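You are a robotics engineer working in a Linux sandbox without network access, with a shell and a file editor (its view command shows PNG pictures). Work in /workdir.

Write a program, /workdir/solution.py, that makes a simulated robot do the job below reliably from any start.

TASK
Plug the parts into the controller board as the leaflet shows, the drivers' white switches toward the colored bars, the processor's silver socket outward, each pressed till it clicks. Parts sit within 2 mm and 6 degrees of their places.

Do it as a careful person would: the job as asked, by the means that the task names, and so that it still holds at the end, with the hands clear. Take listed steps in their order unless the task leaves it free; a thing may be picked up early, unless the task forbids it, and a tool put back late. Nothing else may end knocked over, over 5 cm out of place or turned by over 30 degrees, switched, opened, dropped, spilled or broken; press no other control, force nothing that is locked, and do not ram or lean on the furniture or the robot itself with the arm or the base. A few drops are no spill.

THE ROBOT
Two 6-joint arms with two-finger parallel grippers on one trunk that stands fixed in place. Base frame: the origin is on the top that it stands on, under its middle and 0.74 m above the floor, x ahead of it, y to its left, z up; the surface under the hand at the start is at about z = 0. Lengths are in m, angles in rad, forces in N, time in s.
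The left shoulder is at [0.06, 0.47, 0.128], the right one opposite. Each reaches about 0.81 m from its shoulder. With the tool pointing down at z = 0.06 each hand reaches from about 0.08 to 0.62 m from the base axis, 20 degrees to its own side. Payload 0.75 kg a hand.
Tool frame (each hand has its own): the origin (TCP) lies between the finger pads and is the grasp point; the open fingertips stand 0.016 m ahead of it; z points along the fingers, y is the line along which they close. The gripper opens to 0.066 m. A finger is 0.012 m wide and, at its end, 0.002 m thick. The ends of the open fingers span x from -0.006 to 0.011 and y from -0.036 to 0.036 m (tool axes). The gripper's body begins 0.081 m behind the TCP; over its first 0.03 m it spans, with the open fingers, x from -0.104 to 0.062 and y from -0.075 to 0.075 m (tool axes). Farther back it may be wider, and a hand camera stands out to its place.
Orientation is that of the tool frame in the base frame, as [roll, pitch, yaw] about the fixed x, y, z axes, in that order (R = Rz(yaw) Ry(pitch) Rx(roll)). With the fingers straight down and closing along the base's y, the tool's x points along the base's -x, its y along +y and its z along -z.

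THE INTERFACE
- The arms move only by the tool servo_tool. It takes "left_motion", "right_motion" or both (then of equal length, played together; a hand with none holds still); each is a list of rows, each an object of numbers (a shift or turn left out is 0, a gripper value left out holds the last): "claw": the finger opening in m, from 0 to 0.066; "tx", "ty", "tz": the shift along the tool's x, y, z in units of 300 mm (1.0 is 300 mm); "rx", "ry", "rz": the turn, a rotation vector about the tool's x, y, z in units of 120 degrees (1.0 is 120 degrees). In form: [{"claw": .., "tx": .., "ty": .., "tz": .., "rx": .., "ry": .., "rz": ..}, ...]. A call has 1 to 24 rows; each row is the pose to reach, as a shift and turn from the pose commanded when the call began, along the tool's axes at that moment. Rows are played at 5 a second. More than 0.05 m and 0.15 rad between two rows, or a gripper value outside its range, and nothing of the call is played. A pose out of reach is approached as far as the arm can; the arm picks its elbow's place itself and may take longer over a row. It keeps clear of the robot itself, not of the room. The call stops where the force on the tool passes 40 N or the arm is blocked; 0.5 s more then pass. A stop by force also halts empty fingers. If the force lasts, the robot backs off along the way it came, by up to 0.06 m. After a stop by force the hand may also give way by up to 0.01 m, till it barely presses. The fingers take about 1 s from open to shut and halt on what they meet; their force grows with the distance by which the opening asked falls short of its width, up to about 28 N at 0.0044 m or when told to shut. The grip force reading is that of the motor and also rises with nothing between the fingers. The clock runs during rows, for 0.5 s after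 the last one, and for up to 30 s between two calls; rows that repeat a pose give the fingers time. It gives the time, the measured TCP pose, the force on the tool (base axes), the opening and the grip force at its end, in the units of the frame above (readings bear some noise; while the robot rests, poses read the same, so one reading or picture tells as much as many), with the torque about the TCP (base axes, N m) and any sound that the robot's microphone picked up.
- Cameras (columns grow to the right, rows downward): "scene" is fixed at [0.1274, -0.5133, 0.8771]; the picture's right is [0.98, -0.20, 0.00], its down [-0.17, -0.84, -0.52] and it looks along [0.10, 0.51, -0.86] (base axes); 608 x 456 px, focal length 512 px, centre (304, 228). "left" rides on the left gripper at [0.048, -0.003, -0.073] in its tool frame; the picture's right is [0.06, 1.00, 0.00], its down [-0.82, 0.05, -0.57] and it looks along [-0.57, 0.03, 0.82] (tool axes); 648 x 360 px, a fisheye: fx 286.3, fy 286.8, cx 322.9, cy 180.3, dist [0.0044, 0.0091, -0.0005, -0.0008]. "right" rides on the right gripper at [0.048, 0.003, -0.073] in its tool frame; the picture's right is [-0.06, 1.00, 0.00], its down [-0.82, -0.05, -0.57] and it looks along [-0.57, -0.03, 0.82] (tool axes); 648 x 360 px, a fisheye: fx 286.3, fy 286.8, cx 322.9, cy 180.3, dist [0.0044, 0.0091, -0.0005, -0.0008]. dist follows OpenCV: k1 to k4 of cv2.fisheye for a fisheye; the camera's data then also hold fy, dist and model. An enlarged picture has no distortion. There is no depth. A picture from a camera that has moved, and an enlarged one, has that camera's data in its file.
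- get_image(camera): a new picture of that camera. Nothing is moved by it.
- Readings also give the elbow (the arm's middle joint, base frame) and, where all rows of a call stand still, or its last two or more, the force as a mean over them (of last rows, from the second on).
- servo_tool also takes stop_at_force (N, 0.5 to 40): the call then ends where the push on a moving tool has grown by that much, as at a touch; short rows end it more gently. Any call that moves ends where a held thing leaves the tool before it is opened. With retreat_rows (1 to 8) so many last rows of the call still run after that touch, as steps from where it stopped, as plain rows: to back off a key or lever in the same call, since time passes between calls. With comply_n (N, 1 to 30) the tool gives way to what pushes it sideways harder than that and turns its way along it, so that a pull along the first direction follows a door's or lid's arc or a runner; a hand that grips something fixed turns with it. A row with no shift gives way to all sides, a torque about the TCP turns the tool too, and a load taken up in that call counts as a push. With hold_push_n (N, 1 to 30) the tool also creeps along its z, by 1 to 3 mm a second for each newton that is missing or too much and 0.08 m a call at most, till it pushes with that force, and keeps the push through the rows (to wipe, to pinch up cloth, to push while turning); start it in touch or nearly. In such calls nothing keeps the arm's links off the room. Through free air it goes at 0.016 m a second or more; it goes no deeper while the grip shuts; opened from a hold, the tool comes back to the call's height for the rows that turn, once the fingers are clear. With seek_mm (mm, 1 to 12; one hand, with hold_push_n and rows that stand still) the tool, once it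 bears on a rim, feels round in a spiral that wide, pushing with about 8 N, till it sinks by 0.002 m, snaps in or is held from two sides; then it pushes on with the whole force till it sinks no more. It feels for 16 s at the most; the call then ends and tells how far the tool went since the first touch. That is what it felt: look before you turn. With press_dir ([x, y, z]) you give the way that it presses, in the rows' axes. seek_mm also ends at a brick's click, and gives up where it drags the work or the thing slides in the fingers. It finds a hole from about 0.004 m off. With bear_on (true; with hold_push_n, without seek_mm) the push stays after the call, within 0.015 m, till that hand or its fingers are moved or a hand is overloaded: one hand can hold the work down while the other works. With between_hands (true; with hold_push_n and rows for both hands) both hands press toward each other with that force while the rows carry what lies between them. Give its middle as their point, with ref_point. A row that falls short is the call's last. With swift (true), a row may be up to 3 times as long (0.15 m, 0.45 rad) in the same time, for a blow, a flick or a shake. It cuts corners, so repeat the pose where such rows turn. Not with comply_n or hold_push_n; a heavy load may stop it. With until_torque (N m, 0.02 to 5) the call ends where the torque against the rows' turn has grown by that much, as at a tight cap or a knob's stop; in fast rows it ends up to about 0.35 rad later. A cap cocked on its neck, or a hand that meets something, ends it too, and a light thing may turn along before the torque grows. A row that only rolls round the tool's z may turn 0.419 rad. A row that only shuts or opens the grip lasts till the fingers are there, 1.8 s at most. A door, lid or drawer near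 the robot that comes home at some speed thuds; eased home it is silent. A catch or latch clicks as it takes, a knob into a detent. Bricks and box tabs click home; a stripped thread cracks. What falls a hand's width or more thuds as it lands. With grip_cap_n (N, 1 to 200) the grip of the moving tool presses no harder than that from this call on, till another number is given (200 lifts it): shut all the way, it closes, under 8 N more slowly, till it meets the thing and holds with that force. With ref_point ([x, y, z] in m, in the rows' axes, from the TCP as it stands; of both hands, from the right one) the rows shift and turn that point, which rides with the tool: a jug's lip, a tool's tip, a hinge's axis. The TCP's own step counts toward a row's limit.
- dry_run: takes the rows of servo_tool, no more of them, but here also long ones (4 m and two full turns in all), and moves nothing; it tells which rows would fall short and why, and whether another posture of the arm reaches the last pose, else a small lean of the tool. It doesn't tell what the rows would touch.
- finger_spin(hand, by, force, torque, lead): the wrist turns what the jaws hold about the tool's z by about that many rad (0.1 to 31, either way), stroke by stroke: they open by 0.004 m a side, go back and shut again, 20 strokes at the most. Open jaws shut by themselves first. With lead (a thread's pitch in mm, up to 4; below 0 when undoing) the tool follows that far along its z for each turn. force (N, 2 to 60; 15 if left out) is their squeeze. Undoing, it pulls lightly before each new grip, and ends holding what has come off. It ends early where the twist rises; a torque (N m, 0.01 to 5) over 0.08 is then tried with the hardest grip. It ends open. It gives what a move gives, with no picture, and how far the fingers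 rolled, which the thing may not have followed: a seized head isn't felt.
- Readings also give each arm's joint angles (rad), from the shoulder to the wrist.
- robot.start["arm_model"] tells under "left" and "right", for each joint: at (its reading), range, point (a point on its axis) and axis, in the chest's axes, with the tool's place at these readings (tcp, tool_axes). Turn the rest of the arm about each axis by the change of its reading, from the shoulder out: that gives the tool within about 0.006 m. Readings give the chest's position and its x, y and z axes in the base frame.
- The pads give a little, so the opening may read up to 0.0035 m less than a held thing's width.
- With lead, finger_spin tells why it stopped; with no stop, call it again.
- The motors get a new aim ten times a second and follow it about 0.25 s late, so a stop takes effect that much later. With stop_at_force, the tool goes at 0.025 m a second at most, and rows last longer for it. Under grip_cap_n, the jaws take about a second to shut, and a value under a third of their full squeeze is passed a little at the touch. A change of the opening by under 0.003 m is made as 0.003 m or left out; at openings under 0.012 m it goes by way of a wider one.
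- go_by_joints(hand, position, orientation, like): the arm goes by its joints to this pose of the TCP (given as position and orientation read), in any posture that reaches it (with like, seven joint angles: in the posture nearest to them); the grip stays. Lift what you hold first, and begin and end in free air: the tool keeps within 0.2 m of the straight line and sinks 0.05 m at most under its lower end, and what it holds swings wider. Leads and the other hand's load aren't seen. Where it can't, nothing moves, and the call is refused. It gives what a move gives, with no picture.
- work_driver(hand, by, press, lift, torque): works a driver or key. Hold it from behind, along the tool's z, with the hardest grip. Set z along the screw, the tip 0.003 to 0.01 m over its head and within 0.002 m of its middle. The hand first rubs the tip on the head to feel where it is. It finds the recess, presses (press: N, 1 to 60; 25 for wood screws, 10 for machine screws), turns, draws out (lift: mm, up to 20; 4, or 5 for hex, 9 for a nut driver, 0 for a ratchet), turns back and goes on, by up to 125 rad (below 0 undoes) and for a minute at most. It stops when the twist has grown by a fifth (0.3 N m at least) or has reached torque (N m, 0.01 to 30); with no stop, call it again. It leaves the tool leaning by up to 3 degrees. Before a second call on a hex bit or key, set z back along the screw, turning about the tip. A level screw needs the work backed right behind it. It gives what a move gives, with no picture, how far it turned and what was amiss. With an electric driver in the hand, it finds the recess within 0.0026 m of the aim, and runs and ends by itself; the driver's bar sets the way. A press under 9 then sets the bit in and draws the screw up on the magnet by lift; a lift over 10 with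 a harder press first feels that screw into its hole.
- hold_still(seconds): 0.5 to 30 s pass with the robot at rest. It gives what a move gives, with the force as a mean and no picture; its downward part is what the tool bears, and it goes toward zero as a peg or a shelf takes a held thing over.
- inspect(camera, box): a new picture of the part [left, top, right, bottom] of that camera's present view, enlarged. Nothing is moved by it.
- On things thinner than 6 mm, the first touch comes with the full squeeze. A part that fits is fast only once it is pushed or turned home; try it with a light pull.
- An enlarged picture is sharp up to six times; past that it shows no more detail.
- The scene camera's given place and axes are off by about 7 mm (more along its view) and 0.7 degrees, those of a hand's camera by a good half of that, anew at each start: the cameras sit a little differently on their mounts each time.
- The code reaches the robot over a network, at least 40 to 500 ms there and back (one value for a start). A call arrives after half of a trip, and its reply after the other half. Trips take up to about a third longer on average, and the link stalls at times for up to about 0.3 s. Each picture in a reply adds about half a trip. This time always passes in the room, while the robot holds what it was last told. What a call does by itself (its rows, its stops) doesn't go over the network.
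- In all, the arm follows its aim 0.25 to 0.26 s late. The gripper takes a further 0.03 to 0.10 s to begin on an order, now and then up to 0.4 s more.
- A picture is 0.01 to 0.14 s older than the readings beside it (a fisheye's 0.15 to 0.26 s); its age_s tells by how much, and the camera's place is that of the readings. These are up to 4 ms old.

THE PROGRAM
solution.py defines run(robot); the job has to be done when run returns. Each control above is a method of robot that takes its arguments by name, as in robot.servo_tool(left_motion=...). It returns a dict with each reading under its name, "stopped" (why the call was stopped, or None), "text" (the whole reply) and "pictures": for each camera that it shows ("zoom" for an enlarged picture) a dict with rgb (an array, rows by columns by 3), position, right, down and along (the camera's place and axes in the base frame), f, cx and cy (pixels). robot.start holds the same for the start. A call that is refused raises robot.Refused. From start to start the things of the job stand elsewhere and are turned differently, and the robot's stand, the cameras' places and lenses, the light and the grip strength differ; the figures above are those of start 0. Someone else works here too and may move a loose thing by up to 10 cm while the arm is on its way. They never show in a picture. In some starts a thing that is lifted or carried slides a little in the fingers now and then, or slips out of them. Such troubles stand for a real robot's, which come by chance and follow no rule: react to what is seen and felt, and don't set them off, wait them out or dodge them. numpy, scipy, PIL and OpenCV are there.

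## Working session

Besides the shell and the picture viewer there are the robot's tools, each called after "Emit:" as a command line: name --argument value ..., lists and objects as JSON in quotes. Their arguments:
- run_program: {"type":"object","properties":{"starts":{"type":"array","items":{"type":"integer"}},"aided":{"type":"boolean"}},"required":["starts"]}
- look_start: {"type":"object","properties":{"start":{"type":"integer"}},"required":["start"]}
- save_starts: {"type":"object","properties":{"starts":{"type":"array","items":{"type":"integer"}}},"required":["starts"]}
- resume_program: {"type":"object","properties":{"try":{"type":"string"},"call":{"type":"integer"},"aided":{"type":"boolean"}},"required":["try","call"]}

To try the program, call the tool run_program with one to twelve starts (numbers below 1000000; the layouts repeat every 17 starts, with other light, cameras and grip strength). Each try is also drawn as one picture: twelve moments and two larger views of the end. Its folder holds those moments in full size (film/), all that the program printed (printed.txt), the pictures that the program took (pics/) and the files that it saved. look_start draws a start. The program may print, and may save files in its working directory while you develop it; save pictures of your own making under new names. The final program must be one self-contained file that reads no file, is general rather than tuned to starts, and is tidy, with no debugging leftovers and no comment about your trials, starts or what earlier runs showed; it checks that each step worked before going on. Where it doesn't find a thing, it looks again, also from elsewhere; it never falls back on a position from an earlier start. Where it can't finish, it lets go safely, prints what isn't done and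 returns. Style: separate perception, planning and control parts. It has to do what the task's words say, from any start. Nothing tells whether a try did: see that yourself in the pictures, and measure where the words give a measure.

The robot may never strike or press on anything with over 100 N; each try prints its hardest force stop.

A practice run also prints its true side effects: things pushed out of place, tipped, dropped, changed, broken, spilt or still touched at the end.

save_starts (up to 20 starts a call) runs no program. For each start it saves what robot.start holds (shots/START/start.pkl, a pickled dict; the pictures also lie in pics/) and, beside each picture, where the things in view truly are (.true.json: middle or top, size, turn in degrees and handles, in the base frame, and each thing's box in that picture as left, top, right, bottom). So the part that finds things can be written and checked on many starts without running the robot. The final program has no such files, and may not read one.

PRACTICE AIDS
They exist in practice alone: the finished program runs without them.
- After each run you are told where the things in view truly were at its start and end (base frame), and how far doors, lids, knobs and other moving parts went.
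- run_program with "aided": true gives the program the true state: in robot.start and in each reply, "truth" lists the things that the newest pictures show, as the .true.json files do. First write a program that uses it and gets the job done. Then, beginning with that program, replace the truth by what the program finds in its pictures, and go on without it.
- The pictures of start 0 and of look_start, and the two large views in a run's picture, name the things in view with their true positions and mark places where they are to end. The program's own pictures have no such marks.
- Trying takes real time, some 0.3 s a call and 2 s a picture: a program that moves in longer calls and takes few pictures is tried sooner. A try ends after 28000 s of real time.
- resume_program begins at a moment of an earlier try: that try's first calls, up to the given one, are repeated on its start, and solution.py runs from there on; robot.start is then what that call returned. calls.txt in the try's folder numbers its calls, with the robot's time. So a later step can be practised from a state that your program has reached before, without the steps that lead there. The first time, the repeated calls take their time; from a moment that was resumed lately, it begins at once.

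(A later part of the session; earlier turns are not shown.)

Emit:
run_program --starts '[311,411,401,417,440,441,442,443,444,445,446,447]' --aided true

```text
start 311: the program ran to its end; ended at 1150 s after 550 calls; force stops 0; side effects: none; picture: runs/030_start311/film.png
truly, at the start (base frame, m): blue stepper driver middle [0.507, -0.164, 0.014], turned 75.0 degrees; green terminal block middle [0.56, -0.365, 0.011], turned -123.0 degrees; blue stepper driver middle [0.384, 0.11, 0.014], turned -78.0 degrees; green terminal block middle [0.292, -0.32, 0.011], turned -56.0 degrees; blue stepper driver middle [0.521, 0.031, 0.014], turned 161.0 degrees; green terminal block middle [0.301, -0.494, 0.011], turned 30.0 degrees; gold stepper driver middle [0.256, 0.201, 0.011], turned -95.0 degrees; green terminal block middle [0.184, -0.334, 0.011], turned 106.0 degrees; gold stepper driver middle [0.246, 0.121, 0.011], turned 122.0 degrees; green terminal block middle [0.638, -0.362, 0.011], turned -67.0 degrees; gold stepper driver middle [0.089, 0.022, 0.011], turned 34.0 degrees; green terminal block middle [0.198, -0.208, 0.011], turned 66.0 degrees; red processor module middle [0.318, 0.123, 0.012], turned -16.0 degrees; black relay middle [0.207, 0.023, 0.018], turned -68.0 degrees; red fuse middle [0.243, -0.268, 0.002], turned 39.0 degrees; yellow fuse middle [0.493, -0.272, 0.002], turned 154.0 degrees
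truly, at the end (base frame, m): blue stepper driver middle [0.393, -0.069, 0.029], turned -90.0 degrees; green terminal block middle [0.443, -0.111, 0.025], turned -90.0 degrees; blue stepper driver middle [0.393, 0.015, 0.028], turned -90.0 degrees; green terminal block middle [0.443, -0.069, 0.025], turned -90.0 degrees; blue stepper driver middle [0.393, -0.027, 0.028], turned -90.0 degrees; green terminal block middle [0.443, -0.153, 0.025], turned -90.0 degrees; gold stepper driver middle [0.393, -0.153, 0.026], turned -90.0 degrees; green terminal block middle [0.443, -0.027, 0.025], turned -90.0 degrees; gold stepper driver middle [0.393, -0.195, 0.026], turned -90.0 degrees; green terminal block middle [0.443, 0.015, 0.025], turned -90.0 degrees; gold stepper driver middle [0.393, -0.111, 0.026], turned -90.0 degrees; green terminal block middle [0.443, -0.195, 0.025], turned -90.0 degrees; red processor module middle [0.337, -0.01, 0.027], turned -90.0 degrees; black relay middle [0.337, -0.19, 0.032], turned 89.0 degrees; red fuse middle [0.337, -0.09, 0.024], turned 90.0 degrees; yellow fuse middle [0.337, -0.134, 0.024], turned 89.0 degrees
All parts are plugged in and have clicked.

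start 411: the program ran to its end; ended at 980 s after 489 calls; force stops 0; side effects: none; picture: runs/030_start411/film.png
truly, at the start (base frame, m): blue stepper driver middle [0.246, 0.325, 0.014], turned 49.0 degrees; green terminal block middle [0.452, -0.217, 0.011], turned -72.0 degrees; blue stepper driver middle [0.217, 0.257, 0.014], turned 159.0 degrees; green terminal block middle [0.445, -0.111, 0.011], turned -170.0 degrees; blue stepper driver middle [0.416, 0.281, 0.014], turned -48.0 degrees; green terminal block middle [0.27, 0.13, 0.011], turned -78.0 degrees; gold stepper driver middle [0.196, 0.19, 0.011], turned -97.0 degrees; green terminal block middle [0.36, -0.154, 0.011], turned -179.0 degrees; gold stepper driver middle [0.318, 0.292, 0.011], turned -25.0 degrees; green terminal block middle [0.402, -0.259, 0.011], turned -142.0 degrees; gold stepper driver middle [0.476, 0.318, 0.011], turned 178.0 degrees; green terminal block middle [0.217, -0.122, 0.011], turned 65.0 degrees; red processor module middle [0.135, -0.042, 0.012], turned -161.0 degrees; black relay middle [0.302, -0.194, 0.018], turned -118.0 degrees; red fuse middle [0.27, -0.121, 0.002], turned -68.0 degrees; yellow fuse middle [0.169, 0.083, 0.002], turned 115.0 degrees
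truly, at the end (base frame, m): blue stepper driver middle [0.393, 0.081, 0.029], turned -90.0 degrees; green terminal block middle [0.443, 0.039, 0.025], turned -90.0 degrees; blue stepper driver middle [0.393, 0.123, 0.028], turned -90.0 degrees; green terminal block middle [0.443, 0.081, 0.025], turned -90.0 degrees; blue stepper driver middle [0.393, 0.165, 0.028], turned -90.0 degrees; green terminal block middle [0.443, 0.165, 0.025], turned 90.0 degrees; gold stepper driver middle [0.393, -0.045, 0.026], turned -89.0 degrees; green terminal block middle [0.443, -0.003, 0.025], turned -90.0 degrees; gold stepper driver middle [0.393, -0.003, 0.026], turned -90.0 degrees; green terminal block middle [0.443, -0.045, 0.025], turned 90.0 degrees; gold stepper driver middle [0.393, 0.039, 0.026], turned -90.0 degrees; green terminal block middle [0.443, 0.123, 0.025], turned 90.0 degrees; red processor module middle [0.337, 0.14, 0.027], turned -90.0 degrees; black relay middle [0.337, -0.04, 0.032], turned 90.0 degrees; red fuse middle [0.337, 0.059, 0.024], turned 90.0 degrees; yellow fuse middle [0.337, 0.016, 0.024], turned 90.0 degrees
All parts are plugged in and have clicked.

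start 401: the program ran to its end; ended at 1016 s after 491 calls; force stops 0; side effects: none; picture: runs/030_start401/film.png
truly, at the start (base frame, m): blue stepper driver middle [0.113, 0.088, 0.014], turned -17.0 degrees; green terminal block middle [0.189, 0.197, 0.011], turned -138.0 degrees; blue stepper driver middle [0.608, 0.318, 0.014], turned 110.0 degrees; green terminal block middle [0.196, 0.034, 0.011], turned -129.0 degrees; blue stepper driver middle [0.289, 0.256, 0.014], turned 24.0 degrees; green terminal block middle [0.188, -0.075, 0.011], turned -12.0 degrees; gold stepper driver middle [0.193, 0.109, 0.011], turned 157.0 degrees; green terminal block middle [0.252, 0.094, 0.011], turned -155.0 degrees; gold stepper driver middle [0.32, 0.313, 0.011], turned -93.0 degrees; green terminal block middle [0.235, -0.28, 0.011], turned -88.0 degrees; gold stepper driver middle [0.453, 0.249, 0.011], turned 178.0 degrees; green terminal block middle [0.356, -0.195, 0.011], turned 19.0 degrees; red processor module middle [0.113, 0.212, 0.012], turned 159.0 degrees; black relay middle [0.458, -0.144, 0.018], turned -15.0 degrees; red fuse middle [0.484, -0.293, 0.002], turned 81.0 degrees; yellow fuse middle [0.239, 0.152, 0.002], turned 169.0 degrees
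truly, at the end (base frame, m): blue stepper driver middle [0.393, 0.123, 0.029], turned -90.0 degrees; green terminal block middle [0.443, 0.081, 0.025], turned 90.0 degrees; blue stepper driver middle [0.393, 0.081, 0.028], turned -90.0 degrees; green terminal block middle [0.443, 0.123, 0.025], turned -90.0 degrees; blue stepper driver middle [0.393, 0.165, 0.029], turned -90.0 degrees; green terminal block middle [0.443, -0.045, 0.025], turned -90.0 degrees; gold stepper driver middle [0.393, -0.003, 0.026], turned -90.0 degrees; green terminal block middle [0.443, 0.165, 0.025], turned -90.0 degrees; gold stepper driver middle [0.393, -0.045, 0.026], turned -89.0 degrees; green terminal block middle [0.443, 0.039, 0.025], turned 90.0 degrees; gold stepper driver middle [0.393, 0.039, 0.026], turned -90.0 degrees; green terminal block middle [0.443, -0.003, 0.025], turned -90.0 degrees; red processor module middle [0.337, 0.141, 0.027], turned -90.0 degrees; black relay middle [0.337, -0.04, 0.032], turned 90.0 degrees; red fuse middle [0.337, 0.06, 0.024], turned 90.0 degrees; yellow fuse middle [0.337, 0.017, 0.024], turned 91.0 degrees
All parts are plugged in and have clicked.

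start 417: the program ran to its end; ended at 1355 s after 673 calls; force stops 1, the hardest at 51 N; side effects: none; picture: runs/030_start417/film.png
truly, at the start (base frame, m): blue stepper driver middle [0.492, 0.285, 0.014], turned 63.0 degrees; green terminal block middle [0.476, -0.196, 0.011], turned 66.0 degrees; blue stepper driver middle [0.529, 0.226, 0.014], turned -157.0 degrees; green terminal block middle [0.326, -0.175, 0.011], turned 35.0 degrees; blue stepper driver middle [0.393, 0.307, 0.014], turned -117.0 degrees; green terminal block middle [0.271, 0.127, 0.011], turned 177.0 degrees; gold stepper driver middle [0.178, 0.243, 0.011], turned -36.0 degrees; green terminal block middle [0.119, -0.011, 0.011], turned -67.0 degrees; gold stepper driver middle [0.244, 0.084, 0.011], turned -111.0 degrees; green terminal block middle [0.553, -0.214, 0.011], turned -32.0 degrees; gold stepper driver middle [0.565, 0.328, 0.011], turned -6.0 degrees; green terminal block middle [0.36, -0.214, 0.011], turned 102.0 degrees; red processor module middle [0.276, 0.251, 0.012], turned 71.0 degrees; black relay middle [0.327, -0.128, 0.018], turned -10.0 degrees; red fuse middle [0.128, -0.097, 0.002], turned -38.0 degrees; yellow fuse middle [0.124, 0.058, 0.002], turned 114.0 degrees
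truly, at the end (base frame, m): blue stepper driver middle [0.393, 0.123, 0.029], turned -90.0 degrees; green terminal block middle [0.443, 0.039, 0.025], turned 90.0 degrees; blue stepper driver middle [0.393, 0.081, 0.029], turned -90.0 degrees; green terminal block middle [0.443, -0.045, 0.025], turned -90.0 degrees; blue stepper driver middle [0.393, 0.165, 0.028], turned -90.0 degrees; green terminal block middle [0.443, 0.165, 0.025], turned -90.0 degrees; gold stepper driver middle [0.393, -0.003, 0.026], turned -90.0 degrees; green terminal block middle [0.443, 0.123, 0.025], turned 90.0 degrees; gold stepper driver middle [0.393, 0.039, 0.026], turned -90.0 degrees; green terminal block middle [0.443, 0.081, 0.025], turned -90.0 degrees; gold stepper driver middle [0.393, -0.045, 0.026], turned -90.0 degrees; green terminal block middle [0.443, -0.003, 0.025], turned -90.0 degrees; red processor module middle [0.337, 0.14, 0.027], turned -90.0 degrees; black relay middle [0.337, -0.04, 0.032], turned 90.0 degrees; red fuse middle [0.337, 0.06, 0.024], turned 90.0 degrees; yellow fuse middle [0.337, 0.016, 0.025], turned -91.0 degrees
Trying again: the left arm was stopped: stopped in row 4 (left hand): the force on the tool passed its limit at 51 N (the readings are from after the stop); the commanded pose is now the measured one.
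Trying again: the yellow fuse was not gripped.
All parts are plugged in and have clicked.

start 440: the program ran to its end; ended at 1087 s after 539 calls; force stops 0; side effects: none; picture: runs/030_start440/film.png
truly, at the start (base frame, m): blue stepper driver middle [0.467, 0.036, 0.014], turned 47.0 degrees; green terminal block middle [0.235, -0.028, 0.011], turned -85.0 degrees; blue stepper driver middle [0.398, 0.335, 0.014], turned -15.0 degrees; green terminal block middle [0.447, -0.011, 0.011], turned -89.0 degrees; blue stepper driver middle [0.398, 0.481, 0.014], turned 159.0 degrees; green terminal block middle [0.38, -0.132, 0.011], turned -93.0 degrees; gold stepper driver middle [0.472, 0.11, 0.011], turned -143.0 degrees; green terminal block middle [0.529, -0.251, 0.011], turned -176.0 degrees; gold stepper driver middle [0.415, 0.275, 0.011], turned 150.0 degrees; green terminal block middle [0.131, -0.056, 0.011], turned -171.0 degrees; gold stepper driver middle [0.192, 0.374, 0.011], turned -158.0 degrees; green terminal block middle [0.213, -0.186, 0.011], turned 19.0 degrees; red processor module middle [0.108, 0.057, 0.012], turned 150.0 degrees; black relay middle [0.362, -0.263, 0.018], turned 35.0 degrees; red fuse middle [0.305, 0.218, 0.003], turned -125.0 degrees; yellow fuse middle [0.182, 0.142, 0.002], turned -10.0 degrees
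truly, at the end (base frame, m): blue stepper driver middle [0.343, 0.081, 0.028], turned -90.0 degrees; green terminal block middle [0.393, 0.165, 0.025], turned 90.0 degrees; blue stepper driver middle [0.343, 0.165, 0.029], turned -90.0 degrees; green terminal block middle [0.393, 0.123, 0.025], turned -90.0 degrees; blue stepper driver middle [0.343, 0.123, 0.028], turned -90.0 degrees; green terminal block middle [0.393, -0.003, 0.025], turned 90.0 degrees; gold stepper driver middle [0.343, -0.003, 0.026], turned -90.0 degrees; green terminal block middle [0.393, 0.081, 0.025], turned -90.0 degrees; gold stepper driver middle [0.343, 0.039, 0.026], turned -90.0 degrees; green terminal block middle [0.393, -0.045, 0.025], turned 90.0 degrees; gold stepper driver middle [0.343, -0.045, 0.026], turned -90.0 degrees; green terminal block middle [0.393, 0.039, 0.025], turned -89.0 degrees; red processor module middle [0.287, 0.14, 0.027], turned -90.0 degrees; black relay middle [0.287, -0.04, 0.032], turned 90.0 degrees; red fuse middle [0.287, 0.06, 0.024], turned 90.0 degrees; yellow fuse middle [0.287, 0.016, 0.024], turned 90.0 degrees
All parts are plugged in and have clicked.

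start 441: the program ran to its end; ended at 1089 s after 511 calls; force stops 0; side effects: none; picture: runs/030_start441/film.png
truly, at the start (base frame, m): blue stepper driver middle [0.147, 0.101, 0.014], turned 122.0 degrees; green terminal block middle [0.329, -0.165, 0.011], turned 78.0 degrees; blue stepper driver middle [0.244, 0.319, 0.014], turned -179.0 degrees; green terminal block middle [0.255, -0.197, 0.011], turned 94.0 degrees; blue stepper driver middle [0.433, 0.341, 0.014], turned 18.0 degrees; green terminal block middle [0.255, -0.16, 0.011], turned -90.0 degrees; gold stepper driver middle [0.322, 0.29, 0.011], turned -160.0 degrees; green terminal block middle [0.472, 0.095, 0.011], turned -129.0 degrees; gold stepper driver middle [0.139, 0.211, 0.011], turned 85.0 degrees; green terminal block middle [0.24, -0.259, 0.011], turned -51.0 degrees; gold stepper driver middle [0.465, -0.017, 0.011], turned -14.0 degrees; green terminal block middle [0.237, -0.03, 0.011], turned 91.0 degrees; red processor module middle [0.094, 0.021, 0.012], turned -97.0 degrees; black relay middle [0.214, 0.171, 0.018], turned -31.0 degrees; red fuse middle [0.493, -0.227, 0.002], turned 167.0 degrees; yellow fuse middle [0.471, -0.129, 0.002], turned -151.0 degrees
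truly, at the end (base frame, m): blue stepper driver middle [0.343, 0.123, 0.029], turned -90.0 degrees; green terminal block middle [0.393, -0.045, 0.025], turned -90.0 degrees; blue stepper driver middle [0.343, 0.081, 0.028], turned -91.0 degrees; green terminal block middle [0.393, 0.039, 0.025], turned -90.0 degrees; blue stepper driver middle [0.343, 0.165, 0.028], turned -90.0 degrees; green terminal block middle [0.393, -0.003, 0.025], turned 90.0 degrees; gold stepper driver middle [0.343, 0.039, 0.026], turned -90.0 degrees; green terminal block middle [0.393, 0.123, 0.025], turned -90.0 degrees; gold stepper driver middle [0.343, -0.003, 0.026], turned -90.0 degrees; green terminal block middle [0.393, 0.081, 0.025], turned 90.0 degrees; gold stepper driver middle [0.343, -0.045, 0.026], turned -90.0 degrees; green terminal block middle [0.393, 0.165, 0.025], turned 90.0 degrees; red processor module middle [0.287, 0.14, 0.027], turned -89.0 degrees; black relay middle [0.287, -0.04, 0.032], turned -90.0 degrees; red fuse middle [0.287, 0.06, 0.025], turned 90.0 degrees; yellow fuse middle [0.287, 0.015, 0.024], turned 90.0 degrees
All parts are plugged in and have clicked.

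start 442: the program ran to its end; ended at 1267 s after 580 calls; force stops 0; side effects: none; picture: runs/030_start442/film.png
truly, at the start (base frame, m): blue stepper driver middle [0.177, 0.037, 0.014], turned -37.0 degrees; green terminal block middle [0.13, -0.011, 0.011], turned 89.0 degrees; blue stepper driver middle [0.312, 0.229, 0.014], turned 87.0 degrees; green terminal block middle [0.482, -0.233, 0.011], turned -138.0 degrees; blue stepper driver middle [0.23, 0.151, 0.014], turned -18.0 degrees; green terminal block middle [0.151, -0.248, 0.011], turned 167.0 degrees; gold stepper driver middle [0.425, 0.333, 0.011], turned 132.0 degrees; green terminal block middle [0.534, -0.211, 0.011], turned -41.0 degrees; gold stepper driver middle [0.118, 0.126, 0.011], turned -174.0 degrees; green terminal block middle [0.531, -0.007, 0.011], turned -9.0 degrees; gold stepper driver middle [0.52, 0.06, 0.011], turned 157.0 degrees; green terminal block middle [0.292, -0.286, 0.011], turned 90.0 degrees; red processor module middle [0.108, -0.1, 0.012], turned 87.0 degrees; black relay middle [0.472, -0.281, 0.018], turned -96.0 degrees; red fuse middle [0.408, 0.165, 0.002], turned 14.0 degrees; yellow fuse middle [0.505, -0.129, 0.002], turned 49.0 degrees
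truly, at the end (base frame, m): blue stepper driver middle [0.393, 0.065, 0.029], turned -90.0 degrees; green terminal block middle [0.443, -0.145, 0.025], turned -90.0 degrees; blue stepper driver middle [0.393, -0.019, 0.029], turned -90.0 degrees; green terminal block middle [0.443, -0.061, 0.025], turned 90.0 degrees; blue stepper driver middle [0.393, 0.023, 0.028], turned -90.0 degrees; green terminal block middle [0.443, -0.019, 0.025], turned 90.0 degrees; gold stepper driver middle [0.393, -0.103, 0.026], turned -90.0 degrees; green terminal block middle [0.443, 0.023, 0.025], turned -90.0 degrees; gold stepper driver middle [0.393, -0.145, 0.026], turned -90.0 degrees; green terminal block middle [0.443, 0.065, 0.025], turned -91.0 degrees; gold stepper driver middle [0.393, -0.061, 0.026], turned -90.0 degrees; green terminal block middle [0.443, -0.103, 0.025], turned -90.0 degrees; red processor module middle [0.337, 0.04, 0.027], turned -90.0 degrees; black relay middle [0.337, -0.14, 0.033], turned 90.0 degrees; red fuse middle [0.337, -0.04, 0.024], turned 89.0 degrees; yellow fuse middle [0.337, -0.084, 0.024], turned 90.0 degrees
Trying again: the terminal block was not gripped.
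Trying again: the gold driver was not gripped.
All parts are plugged in and have clicked.

start 443: the program ran to its end; ended at 1464 s after 631 calls; force stops 0; side effects: none; picture: runs/030_start443/film.png
truly, at the start (base frame, m): blue stepper driver middle [0.552, 0.285, 0.014], turned 62.0 degrees; green terminal block middle [0.138, -0.176, 0.011], turned -37.0 degrees; blue stepper driver middle [0.217, 0.282, 0.014], turned 104.0 degrees; green terminal block middle [0.504, -0.119, 0.011], turned -41.0 degrees; blue stepper driver middle [0.412, 0.183, 0.014], turned 7.0 degrees; green terminal block middle [0.245, -0.012, 0.011], turned 111.0 degrees; gold stepper driver middle [0.36, 0.201, 0.011], turned 76.0 degrees; green terminal block middle [0.272, -0.295, 0.011], turned -102.0 degrees; gold stepper driver middle [0.255, 0.139, 0.011], turned 83.0 degrees; green terminal block middle [0.344, -0.333, 0.011], turned -117.0 degrees; gold stepper driver middle [0.125, 0.071, 0.011], turned 153.0 degrees; green terminal block middle [0.357, -0.239, 0.011], turned -170.0 degrees; red processor module middle [0.263, 0.049, 0.012], turned 13.0 degrees; black relay middle [0.258, -0.201, 0.018], turned 66.0 degrees; red fuse middle [0.566, -0.293, 0.002], turned 31.0 degrees; yellow fuse middle [0.117, -0.107, 0.002], turned -142.0 degrees
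truly, at the end (base frame, m): blue stepper driver middle [0.393, -0.019, 0.029], turned -90.0 degrees; green terminal block middle [0.443, -0.061, 0.025], turned 90.0 degrees; blue stepper driver middle [0.393, 0.023, 0.029], turned -90.0 degrees; green terminal block middle [0.443, 0.023, 0.025], turned 90.0 degrees; blue stepper driver middle [0.393, 0.065, 0.028], turned -90.0 degrees; green terminal block middle [0.443, 0.065, 0.025], turned -90.0 degrees; gold stepper driver middle [0.393, -0.145, 0.027], turned -90.0 degrees; green terminal block middle [0.443, -0.019, 0.025], turned 90.0 degrees; gold stepper driver middle [0.393, -0.061, 0.026], turned -90.0 degrees; green terminal block middle [0.443, -0.103, 0.025], turned 90.0 degrees; gold stepper driver middle [0.393, -0.103, 0.026], turned -90.0 degrees; green terminal block middle [0.443, -0.145, 0.025], turned 90.0 degrees; red processor module middle [0.337, 0.04, 0.027], turned -90.0 degrees; black relay middle [0.337, -0.14, 0.032], turned 90.0 degrees; red fuse middle [0.337, -0.04, 0.024], turned 90.0 degrees; yellow fuse middle [0.337, -0.084, 0.024], turned 89.0 degrees
Trying again: the yellow fuse slipped out of the fingers.
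All parts are plugged in and have clicked.

start 444: the program ran to its end; ended at 1066 s after 474 calls; force stops 0; side effects: none; picture: runs/030_start444/film.png
truly, at the start (base frame, m): blue stepper driver middle [0.475, 0.295, 0.014], turned -124.0 degrees; green terminal block middle [0.364, -0.186, 0.011], turned -124.0 degrees; blue stepper driver middle [0.545, 0.356, 0.014], turned -21.0 degrees; green terminal block middle [0.46, -0.085, 0.011], turned -120.0 degrees; blue stepper driver middle [0.098, 0.064, 0.014], turned -60.0 degrees; green terminal block middle [0.148, -0.206, 0.011], turned -41.0 degrees; gold stepper driver middle [0.408, 0.279, 0.011], turned -66.0 degrees; green terminal block middle [0.357, -0.231, 0.011], turned 98.0 degrees; gold stepper driver middle [0.341, 0.313, 0.011], turned -29.0 degrees; green terminal block middle [0.57, -0.257, 0.011], turned 159.0 degrees; gold stepper driver middle [0.198, 0.108, 0.011], turned -103.0 degrees; green terminal block middle [0.526, -0.266, 0.011], turned -119.0 degrees; red processor module middle [0.17, 0.293, 0.012], turned 88.0 degrees; black relay middle [0.267, -0.23, 0.018], turned 171.0 degrees; red fuse middle [0.129, -0.038, 0.002], turned 102.0 degrees; yellow fuse middle [0.23, 0.227, 0.002], turned 54.0 degrees
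truly, at the end (base frame, m): blue stepper driver middle [0.343, 0.031, 0.028], turned -90.0 degrees; green terminal block middle [0.393, -0.095, 0.025], turned 90.0 degrees; blue stepper driver middle [0.343, 0.073, 0.029], turned -90.0 degrees; green terminal block middle [0.393, 0.073, 0.025], turned -90.0 degrees; blue stepper driver middle [0.343, 0.115, 0.028], turned -90.0 degrees; green terminal block middle [0.393, -0.011, 0.025], turned 90.0 degrees; gold stepper driver middle [0.343, -0.011, 0.026], turned -90.0 degrees; green terminal block middle [0.393, -0.053, 0.025], turned -90.0 degrees; gold stepper driver middle [0.343, -0.053, 0.026], turned -90.0 degrees; green terminal block middle [0.393, 0.115, 0.025], turned -90.0 degrees; gold stepper driver middle [0.343, -0.095, 0.026], turned -90.0 degrees; green terminal block middle [0.393, 0.031, 0.025], turned -90.0 degrees; red processor module middle [0.287, 0.09, 0.027], turned -90.0 degrees; black relay middle [0.287, -0.09, 0.032], turned -90.0 degrees; red fuse middle [0.287, 0.01, 0.024], turned 91.0 degrees; yellow fuse middle [0.287, -0.033, 0.024], turned 90.0 degrees
All parts are plugged in and have clicked.

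start 445: the program ran to its end; ended at 1041 s after 483 calls; force stops 0; side effects: none; picture: runs/030_start445/film.png
truly, at the start (base frame, m): blue stepper driver middle [0.245, 0.325, 0.014], turned 49.0 degrees; green terminal block middle [0.452, -0.217, 0.011], turned -72.0 degrees; blue stepper driver middle [0.217, 0.257, 0.014], turned 159.0 degrees; green terminal block middle [0.445, -0.111, 0.011], turned -170.0 degrees; blue stepper driver middle [0.416, 0.281, 0.014], turned -48.0 degrees; green terminal block middle [0.27, 0.13, 0.011], turned -78.0 degrees; gold stepper driver middle [0.196, 0.19, 0.011], turned -97.0 degrees; green terminal block middle [0.36, -0.154, 0.011], turned -179.0 degrees; gold stepper driver middle [0.318, 0.292, 0.011], turned -25.0 degrees; green terminal block middle [0.402, -0.259, 0.011], turned -142.0 degrees; gold stepper driver middle [0.475, 0.318, 0.011], turned 178.0 degrees; green terminal block middle [0.217, -0.122, 0.011], turned 65.0 degrees; red processor module middle [0.135, -0.042, 0.012], turned -161.0 degrees; black relay middle [0.302, -0.194, 0.018], turned -118.0 degrees; red fuse middle [0.27, -0.121, 0.002], turned -68.0 degrees; yellow fuse middle [0.169, 0.083, 0.002], turned 115.0 degrees
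truly, at the end (base frame, m): blue stepper driver middle [0.393, 0.081, 0.029], turned -90.0 degrees; green terminal block middle [0.443, -0.003, 0.025], turned -90.0 degrees; blue stepper driver middle [0.393, 0.123, 0.028], turned -90.0 degrees; green terminal block middle [0.443, 0.039, 0.025], turned -90.0 degrees; blue stepper driver middle [0.393, 0.165, 0.028], turned -90.0 degrees; green terminal block middle [0.443, 0.165, 0.025], turned 90.0 degrees; gold stepper driver middle [0.393, -0.045, 0.026], turned -89.0 degrees; green terminal block middle [0.443, 0.081, 0.025], turned -90.0 degrees; gold stepper driver middle [0.393, -0.003, 0.026], turned -90.0 degrees; green terminal block middle [0.443, -0.045, 0.025], turned 90.0 degrees; gold stepper driver middle [0.393, 0.039, 0.026], turned -90.0 degrees; green terminal block middle [0.443, 0.123, 0.025], turned 90.0 degrees; red processor module middle [0.337, 0.14, 0.027], turned -90.0 degrees; black relay middle [0.337, -0.04, 0.032], turned 90.0 degrees; red fuse middle [0.337, 0.06, 0.024], turned 90.0 degrees; yellow fuse middle [0.337, 0.017, 0.024], turned 91.0 degrees
All parts are plugged in and have clicked.

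start 446: the program ran to its end; ended at 1277 s after 596 calls; force stops 1, the hardest at 40 N; side effects: none; picture: runs/030_start446/film.png
truly, at the start (base frame, m): blue stepper driver middle [0.271, 0.252, 0.014], turned -106.0 degrees; green terminal block middle [0.434, -0.153, 0.011], turned -67.0 degrees; blue stepper driver middle [0.425, 0.279, 0.014], turned 131.0 degrees; green terminal block middle [0.188, -0.255, 0.011], turned -114.0 degrees; blue stepper driver middle [0.095, 0.18, 0.014], turned 47.0 degrees; green terminal block middle [0.089, -0.093, 0.011], turned -136.0 degrees; gold stepper driver middle [0.101, 0.1, 0.011], turned 120.0 degrees; green terminal block middle [0.083, -0.313, 0.011], turned 23.0 degrees; gold stepper driver middle [0.162, 0.126, 0.011], turned -110.0 degrees; green terminal block middle [0.253, -0.29, 0.011], turned 136.0 degrees; gold stepper driver middle [0.309, 0.378, 0.011], turned 178.0 degrees; green terminal block middle [0.344, -0.288, 0.011], turned -167.0 degrees; red processor module middle [0.343, 0.231, 0.012], turned -70.0 degrees; black relay middle [0.419, -0.087, 0.018], turned 6.0 degrees; red fuse middle [0.422, 0.043, 0.002], turned -124.0 degrees; yellow fuse middle [0.157, -0.133, 0.002], turned 63.0 degrees
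truly, at the end (base frame, m): blue stepper driver middle [0.293, 0.073, 0.029], turned -90.0 degrees; green terminal block middle [0.343, 0.073, 0.025], turned 90.0 degrees; blue stepper driver middle [0.293, 0.115, 0.029], turned -90.0 degrees; green terminal block middle [0.343, 0.031, 0.025], turned 90.0 degrees; blue stepper driver middle [0.293, 0.031, 0.028], turned -90.0 degrees; green terminal block middle [0.343, -0.095, 0.025], turned -90.0 degrees; gold stepper driver middle [0.293, -0.011, 0.026], turned -90.0 degrees; green terminal block middle [0.343, 0.115, 0.025], turned -90.0 degrees; gold stepper driver middle [0.293, -0.053, 0.026], turned -90.0 degrees; green terminal block middle [0.343, -0.011, 0.025], turned -90.0 degrees; gold stepper driver middle [0.293, -0.095, 0.026], turned -90.0 degrees; green terminal block middle [0.343, -0.053, 0.025], turned -90.0 degrees; red processor module middle [0.237, 0.09, 0.027], turned -90.0 degrees; black relay middle [0.237, -0.09, 0.032], turned -90.0 degrees; red fuse middle [0.237, 0.01, 0.024], turned -90.0 degrees; yellow fuse middle [0.237, -0.034, 0.024], turned -90.0 degrees
All parts are plugged in and have clicked.

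start 447: the program ran to its end; ended at 1161 s after 542 calls; force stops 0; side effects: none; picture: runs/030_start447/film.png
truly, at the start (base frame, m): blue stepper driver middle [0.507, -0.164, 0.014], turned 75.0 degrees; green terminal block middle [0.56, -0.366, 0.011], turned -123.0 degrees; blue stepper driver middle [0.384, 0.11, 0.014], turned -78.0 degrees; green terminal block middle [0.292, -0.32, 0.011], turned -56.0 degrees; blue stepper driver middle [0.521, 0.031, 0.014], turned 161.0 degrees; green terminal block middle [0.3, -0.494, 0.011], turned 30.0 degrees; gold stepper driver middle [0.256, 0.2, 0.011], turned -95.0 degrees; green terminal block middle [0.184, -0.334, 0.011], turned 106.0 degrees; gold stepper driver middle [0.246, 0.121, 0.011], turned 122.0 degrees; green terminal block middle [0.638, -0.362, 0.011], turned -67.0 degrees; gold stepper driver middle [0.089, 0.022, 0.011], turned 34.0 degrees; green terminal block middle [0.198, -0.208, 0.011], turned 66.0 degrees; red processor module middle [0.318, 0.123, 0.012], turned -16.0 degrees; black relay middle [0.207, 0.023, 0.018], turned -68.0 degrees; red fuse middle [0.242, -0.268, 0.002], turned 39.0 degrees; yellow fuse middle [0.493, -0.272, 0.002], turned 153.0 degrees
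truly, at the end (base frame, m): blue stepper driver middle [0.393, -0.069, 0.028], turned -90.0 degrees; green terminal block middle [0.443, -0.069, 0.025], turned -90.0 degrees; blue stepper driver middle [0.393, 0.015, 0.029], turned -90.0 degrees; green terminal block middle [0.443, -0.153, 0.025], turned -90.0 degrees; blue stepper driver middle [0.393, -0.027, 0.028], turned -90.0 degrees; green terminal block middle [0.443, -0.111, 0.025], turned -90.0 degrees; gold stepper driver middle [0.393, -0.153, 0.026], turned -90.0 degrees; green terminal block middle [0.443, -0.027, 0.025], turned -90.0 degrees; gold stepper driver middle [0.393, -0.195, 0.026], turned -90.0 degrees; green terminal block middle [0.443, 0.015, 0.025], turned -90.0 degrees; gold stepper driver middle [0.393, -0.111, 0.026], turned -90.0 degrees; green terminal block middle [0.443, -0.195, 0.025], turned -90.0 degrees; red processor module middle [0.337, -0.01, 0.027], turned -90.0 degrees; black relay middle [0.337, -0.19, 0.032], turned 89.0 degrees; red fuse middle [0.337, -0.09, 0.025], turned 90.0 degrees; yellow fuse middle [0.337, -0.134, 0.024], turned 90.0 degrees
All parts are plugged in and have clicked.
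```

```bash
cd /workdir/exp; python w3.py 030 2>&1 | tail -40; cat notes.py | head -30
```

```text
      525 search
      528 search
      530 search
      532 search
      535 search
      537 search
      540 search
      543 search
      546 search
      548 search
      552 search
      556 search
      558 search
      561 search
      563 search
      565 search
030:444 moves 18 table 1 press 1 maxF 24
      101 search
030:445 moves 19 table 1 press 1 maxF 26
030:446 moves 19 table 1 press 5 maxF 31
      327 gold driver first 0.73[-0.9 -0.2 3.2][1.0 -2.3 -0.4]
      339 gold driver later 0.78[2.9 0.2 -1.6][-0.6 7.3 -0.4]
      348 press gold driver
      353 STOP stopped in row 8 (left hand): the force 
      363 press gold driver
030:447 moves 20 table 3 press 1 maxF 19
      248 search
      252 search
      256 search
      256 search
      256 search
      256 search
      256 search
      256 search
      256 search
      256 search
      260 search
      262 search
      282 search
      356 search
import sys,pickle,glob,numpy as np
def load(a):
    n,_,s=a.partition(':');return pickle.load(open(sorted(glob.glob(f'/workdir/runs/{int(n):03d}_start{s or "*"}/log.pkl'))[0],'rb'))
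def fm(v,k=1): return '['+' '.join(f'{x:.{k}f}' for x in v)+']'
def show(k,v):
    if isinstance(v,np.ndarray):
        if k in('d','b'): return fm(v[:3]*1e3)+fm(np.degrees(v[3:]))
        return fm(v,0)
    return f'{v:.3g}' if isinstance(v,float) else str(v)
if __name__=='__main__':
    L=load(sys.argv[1]);kinds=sys.argv[2].split(',') if len(sys.argv)>2 and sys.argv[2] else None
    lo,hi=map(int,sys.argv[3].split('-')) if len(sys.argv)>3 else (0,99999)
    for e in L:
        if not lo<=e['n']<=hi: continue
        if e.get('stopped') or (e.get('heard') and not kinds): print(e['n'],'  <<',e.get('heard'),e.get('stopped'))
        for n in e.get('notes',[]):
            if not kinds or n['what'] in kinds: print(e['n'],n['what'],e['tag'] if n['what']=='MOVE' else '',' '.join((f'{k}=' if k!='d' else '')+show(k,v) for k,v in n.items() if k!='what'))
```

```bash
cd /workdir/exp; python notes.py 030:417 MOVE,MISHAP,SEARCH,drag,setdown | cut -c1-220 | tail -40
```

```text
50 MOVE None kind=terminal block side=left at=[273 131 11] w=13.9 tilt=1.21e-06
75 MOVE MOTOR 1 kind=terminal block side=left at=[122 -8 11] w=21 tilt=1.21e-06
99 MOVE MOTOR 2 kind=terminal block side=right at=[331 -170 11] w=13.9 tilt=1.21e-06
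124 MOVE MOTOR 6 kind=terminal block side=right at=[363 -211 11] w=13.9 tilt=10
146 MOVE MOTOR 5 kind=terminal block side=right at=[479 -190 11] w=13.9 tilt=20
170 MOVE MOTOR 4 kind=terminal block side=right at=[559 -207 11] w=13.9 tilt=0
186 setdown  [-1.1 2.2 0.7][0.5 0.2 0.3]
187 MOVE table kind=terminal block side=left at=[107 2 11] w=13.9 tilt=10
215 MOVE MOTOR 3 kind=blue driver side=left at=[394 311 14] w=18.1 tilt=1.21e-06
240 MOVE J1 kind=blue driver side=left at=[493 290 14] w=18.1 tilt=1.21e-06
262 MOVE J2 kind=blue driver side=left at=[530 231 14] w=18.1 tilt=1.21e-06
292 MOVE J3 kind=gold driver side=left at=[247 87 11] w=18.1 tilt=1.21e-06
315 MOVE J4 kind=gold driver side=left at=[179 246 11] w=18.1 tilt=1.21e-06
337 MOVE J5 kind=gold driver side=left at=[567 335 11] w=32 tilt=10
394 MOVE J6 kind=gold driver side=right at=[397 -39 28] w=32 tilt=10
435 MOVE J6 kind=processor side=left at=[278 255 12] w=15.9 tilt=1.21e-06
491 MOVE the processor's socket kind=yellow fuse side=left at=[128 59 2] w=18 tilt=40
557 MOVE 20 A kind=yellow fuse side=left at=[335 20 12] w=18 tilt=1.21e-06
570   << None stopped in row 4 (left hand): the force on the tool passed its limit at 51 N (the readings are from after the stop); the commanded pose is now the measured one
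570 MISHAP  text=the left arm was stopped: stopped in row 4 (left hand): the force on the tool passed its limit at 51 N (the readings are from after the stop); the commanded pose is now the measured one
573 SEARCH  at=[334 20 14]
575 MOVE 20 A kind=yellow fuse side=left at=[327 21 13] w=18 tilt=50
584 MISHAP  text=the yellow fuse was not gripped
587 SEARCH  at=[327 20 13]
590 MOVE 20 A kind=yellow fuse side=left at=[327 23 16] w=18 tilt=40
619 MOVE 20 A kind=red fuse side=right at=[132 -94 2] w=18 tilt=50
644 MOVE 10 A kind=relay side=right at=[332 -123 18] w=25.9 tilt=1.21e-06
```

```bash
cd /workdir/exp; python notes.py 030:417 "" 490-620 | cut -c1-200 | grep -v hover
```

```text
491 socket  sup=0.682 click=True [-0.0 0.0 -0.4][0.8 0.2 0.0]
491 MOVE the processor's socket kind=yellow fuse side=left at=[128 59 2] w=18 tilt=40
494 pick  kind=yellow fuse sup=0.968 [-1.4 -0.3 -0.1][0.2 -0.6 -0.4]
500 atgrip  [0.0 -0.2 0.5][0.0 0.2 0.3] bias=[-1 -1 -0 -6 -0 -1] w=18.2
503 held  sup=0.856 [-0.2 0.1 0.1][-0.2 1.0 -0.0]
503 board  sup=0.802 b=[0.2 -0.4 0.6][-0.0 0.2 0.1]
503 look  [-3.0 0.4 9.8][0.3 -0.3 0.7]
507 held  sup=0.892 [2.4 -0.0 1.8][0.1 9.2 0.2]
507 board  sup=0.814 b=[0.1 -0.4 0.9][0.2 0.0 0.1]
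507 look  [0.5 2.1 3.9][8.7 0.0 -0.1]
508 dab  [-0.2 -0.4 -5.0][7.8 0.2 0.2] f=[-2 8 2]
510 push  n=8 [-0.7 -5.2 -10.2][-0.4 0.4 0.1] f=[-1 1 8] click=False
512 held  sup=0.917 [-0.8 -0.1 -0.6][0.4 -3.1 0.0]
512 board  sup=0.86 b=[0.2 -0.4 0.4][0.0 0.3 0.0]
512 look  [-0.9 -6.3 -9.5][-3.4 0.7 0.4]
514 held  sup=0.851 [-0.4 0.1 -0.4][-0.3 -1.7 -0.2]
514 board  sup=0.847 b=[-0.0 -0.5 0.5][0.1 0.3 0.1]
514 look  [-1.7 -7.3 8.4][-4.9 -0.9 1.2]
518 held  sup=0.852 [2.0 0.1 1.3][-0.6 7.1 -0.0]
518 board  sup=0.789 b=[0.1 -0.2 0.7][0.3 0.2 0.1]
518 look  [1.3 1.7 3.6][7.0 -1.0 -0.4]
519 dab  [1.7 0.8 -0.4][6.7 -0.9 -0.4] f=[-0 5 3]
520 dab  [-0.2 -0.6 -2.1][6.2 -0.6 -0.1] f=[-0 2 2]
521 dab  [0.6 -0.2 -1.9][6.3 -0.8 -0.2] f=[1 -1 3]
523 push  n=8 [-3.4 -6.6 -9.9][-0.7 0.9 0.3] f=[-2 6 4] click=False
525 held  sup=0.81 [-0.0 0.6 -0.1][-1.8 -0.2 -0.6]
525 board  sup=0.86 b=[0.0 -0.3 0.2][0.0 0.3 0.0]
525 look  [-4.5 -6.6 -9.7][-0.7 -0.4 0.1]
527 held  sup=0.766 [-0.0 0.2 0.0][-0.7 -0.0 -0.2]
527 board  sup=0.824 b=[0.1 -0.3 0.5][-0.1 0.4 0.0]
527 look  [-5.2 -7.5 9.5][-0.6 -1.9 0.6]
531 held  sup=0.763 [-0.0 0.2 -0.1][-0.5 0.0 -0.3]
531 board  sup=0.762 b=[0.0 -0.3 0.4][0.1 -0.2 0.0]
531 look  [1.9 1.1 4.8][-0.5 -0.8 -0.0]
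532 dab  [2.4 1.2 -0.2][-0.7 -0.3 0.1] f=[-1 2 4]
533 dab  [1.1 1.0 -0.5][-0.7 -0.2 0.2] f=[-0 -1 5]
534 dab  [0.4 -0.3 -4.1][-1.0 0.4 0.1] f=[-2 3 3]
535 dab  [0.5 -0.0 -2.8][-0.9 0.4 -0.1] f=[-2 3 3]
536 push  n=8 [0.4 -0.7 -6.2][-0.5 0.4 0.0] f=[1 -3 10] click=False
537 push  n=14 [-0.2 -0.7 -7.2][-0.4 -0.1 0.2] f=[2 -4 16] click=False
538 push  n=20 [-0.3 -3.5 -10.9][-1.0 -0.1 0.6] f=[1 -4 18] click=False
540 held  sup=0.734 [1.9 -0.1 1.7][0.8 7.7 0.3]
540 board  sup=0.801 b=[0.1 -0.2 0.3][0.1 0.2 0.1]
540 look  [-1.2 -1.4 -10.9][7.0 1.2 0.5]
543 socket  sup=0.753 click=False [0.2 -2.4 -4.7][-6.9 3.1 0.3]
549 press  n=8 [-1.3 2.9 -8.2][0.9 0.4 -0.1] f=[-4 4 4] click=False
550 press  n=14 [-1.3 2.4 -8.3][0.8 0.4 -0.2] f=[-2 2 18] click=False
551 press  n=20 [-1.4 2.5 -8.3][0.7 0.2 -0.2] f=[-4 7 21] click=False
552 press  n=26 [-1.4 2.5 -8.3][0.7 0.2 -0.2] f=[-0 1 25] click=False
553 press  n=32 [-1.4 2.5 -8.4][0.6 0.2 -0.2] f=[-2 3 31] click=False
557 socket  sup=0.707 click=False [-0.2 -5.1 -13.3][0.7 0.6 -0.2]
557 MOVE 20 A kind=yellow fuse side=left at=[335 20 12] w=18 tilt=1.21e-06
559 pick  kind=yellow fuse sup=0.714 [-0.8 -0.1 -1.3][0.0 -0.1 -0.1]
569 atgrip  [0.9 -0.0 1.4][0.2 0.0 0.4] bias=[-1 -3 5 1 -0 -2] w=19.3
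570   << None stopped in row 4 (left hand): the force on the tool passed its limit at 51 N (the readings are from after the stop); the commanded pose is now the measured one
570 MISHAP  text=the left arm was stopped: stopped in row 4 (left hand): the force on the tool passed its limit at 51 N (the readings are from after the stop); the commanded pose is now the measured o
573 SEARCH  at=[334 20 14]
575 MOVE 20 A kind=yellow fuse side=left at=[327 21 13] w=18 tilt=50
578 pick  kind=yellow fuse sup=0.62 [-0.3 -0.6 3.2][-1.3 -2.5 0.2]
584 atgrip  [0.6 -1.4 2.5][-0.1 -0.2 0.0] bias=[-1 -1 -1 5 1 2] w=0
584 MISHAP  text=the yellow fuse was not gripped
587 SEARCH  at=[327 20 13]
590 MOVE 20 A kind=yellow fuse side=left at=[327 23 16] w=18 tilt=40
593 pick  kind=yellow fuse sup=0.531 [-0.7 0.2 -1.3][-1.9 0.8 3.4]
601 atgrip  [-0.0 -0.7 0.5][-0.1 -0.2 -0.1] bias=[2 -5 -3 2 5 2] w=18.2
604 held  sup=0.766 [-2.5 -0.3 -0.9][4.0 -8.2 -3.2]
604 board  sup=0.78 b=[-0.0 -0.2 0.2][0.0 0.1 -0.0]
604 look  [-1.6 -3.6 10.3][-8.1 1.5 5.2]
608 held  sup=0.859 [-0.1 -0.0 0.2][0.1 -0.2 0.0]
608 board  sup=0.803 b=[-0.1 -0.3 0.5][0.2 0.1 0.1]
608 look  [-1.4 0.6 2.5][-0.3 0.0 0.3]
609 dab  [1.1 0.1 -0.3][-0.2 0.3 -0.5] f=[-1 4 4]
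610 dab  [0.7 -0.7 -0.6][-0.3 0.1 -0.1] f=[-3 4 4]
611 dab  [1.0 -0.5 -0.8][-0.3 0.2 -0.4] f=[-2 6 5]
612 dab  [1.6 -0.4 0.7][-0.2 0.1 -0.3] f=[-2 0 5]
613 dab  [0.5 -0.5 -0.7][0.1 0.5 -0.1] f=[-1 5 4]
614 push  n=8 [0.2 -0.5 -2.5][-0.1 0.2 0.0] f=[1 1 9] click=False
615   << snap None
615 push  n=14 [-0.3 -1.7 -7.2][-1.0 -0.3 0.2] f=[1 -4 13] click=True
619 socket  sup=0.73 click=True [-0.3 -0.0 -0.6][-0.3 -0.1 -0.8]
619 MOVE 20 A kind=red fuse side=right at=[132 -94 2] w=18 tilt=50
```

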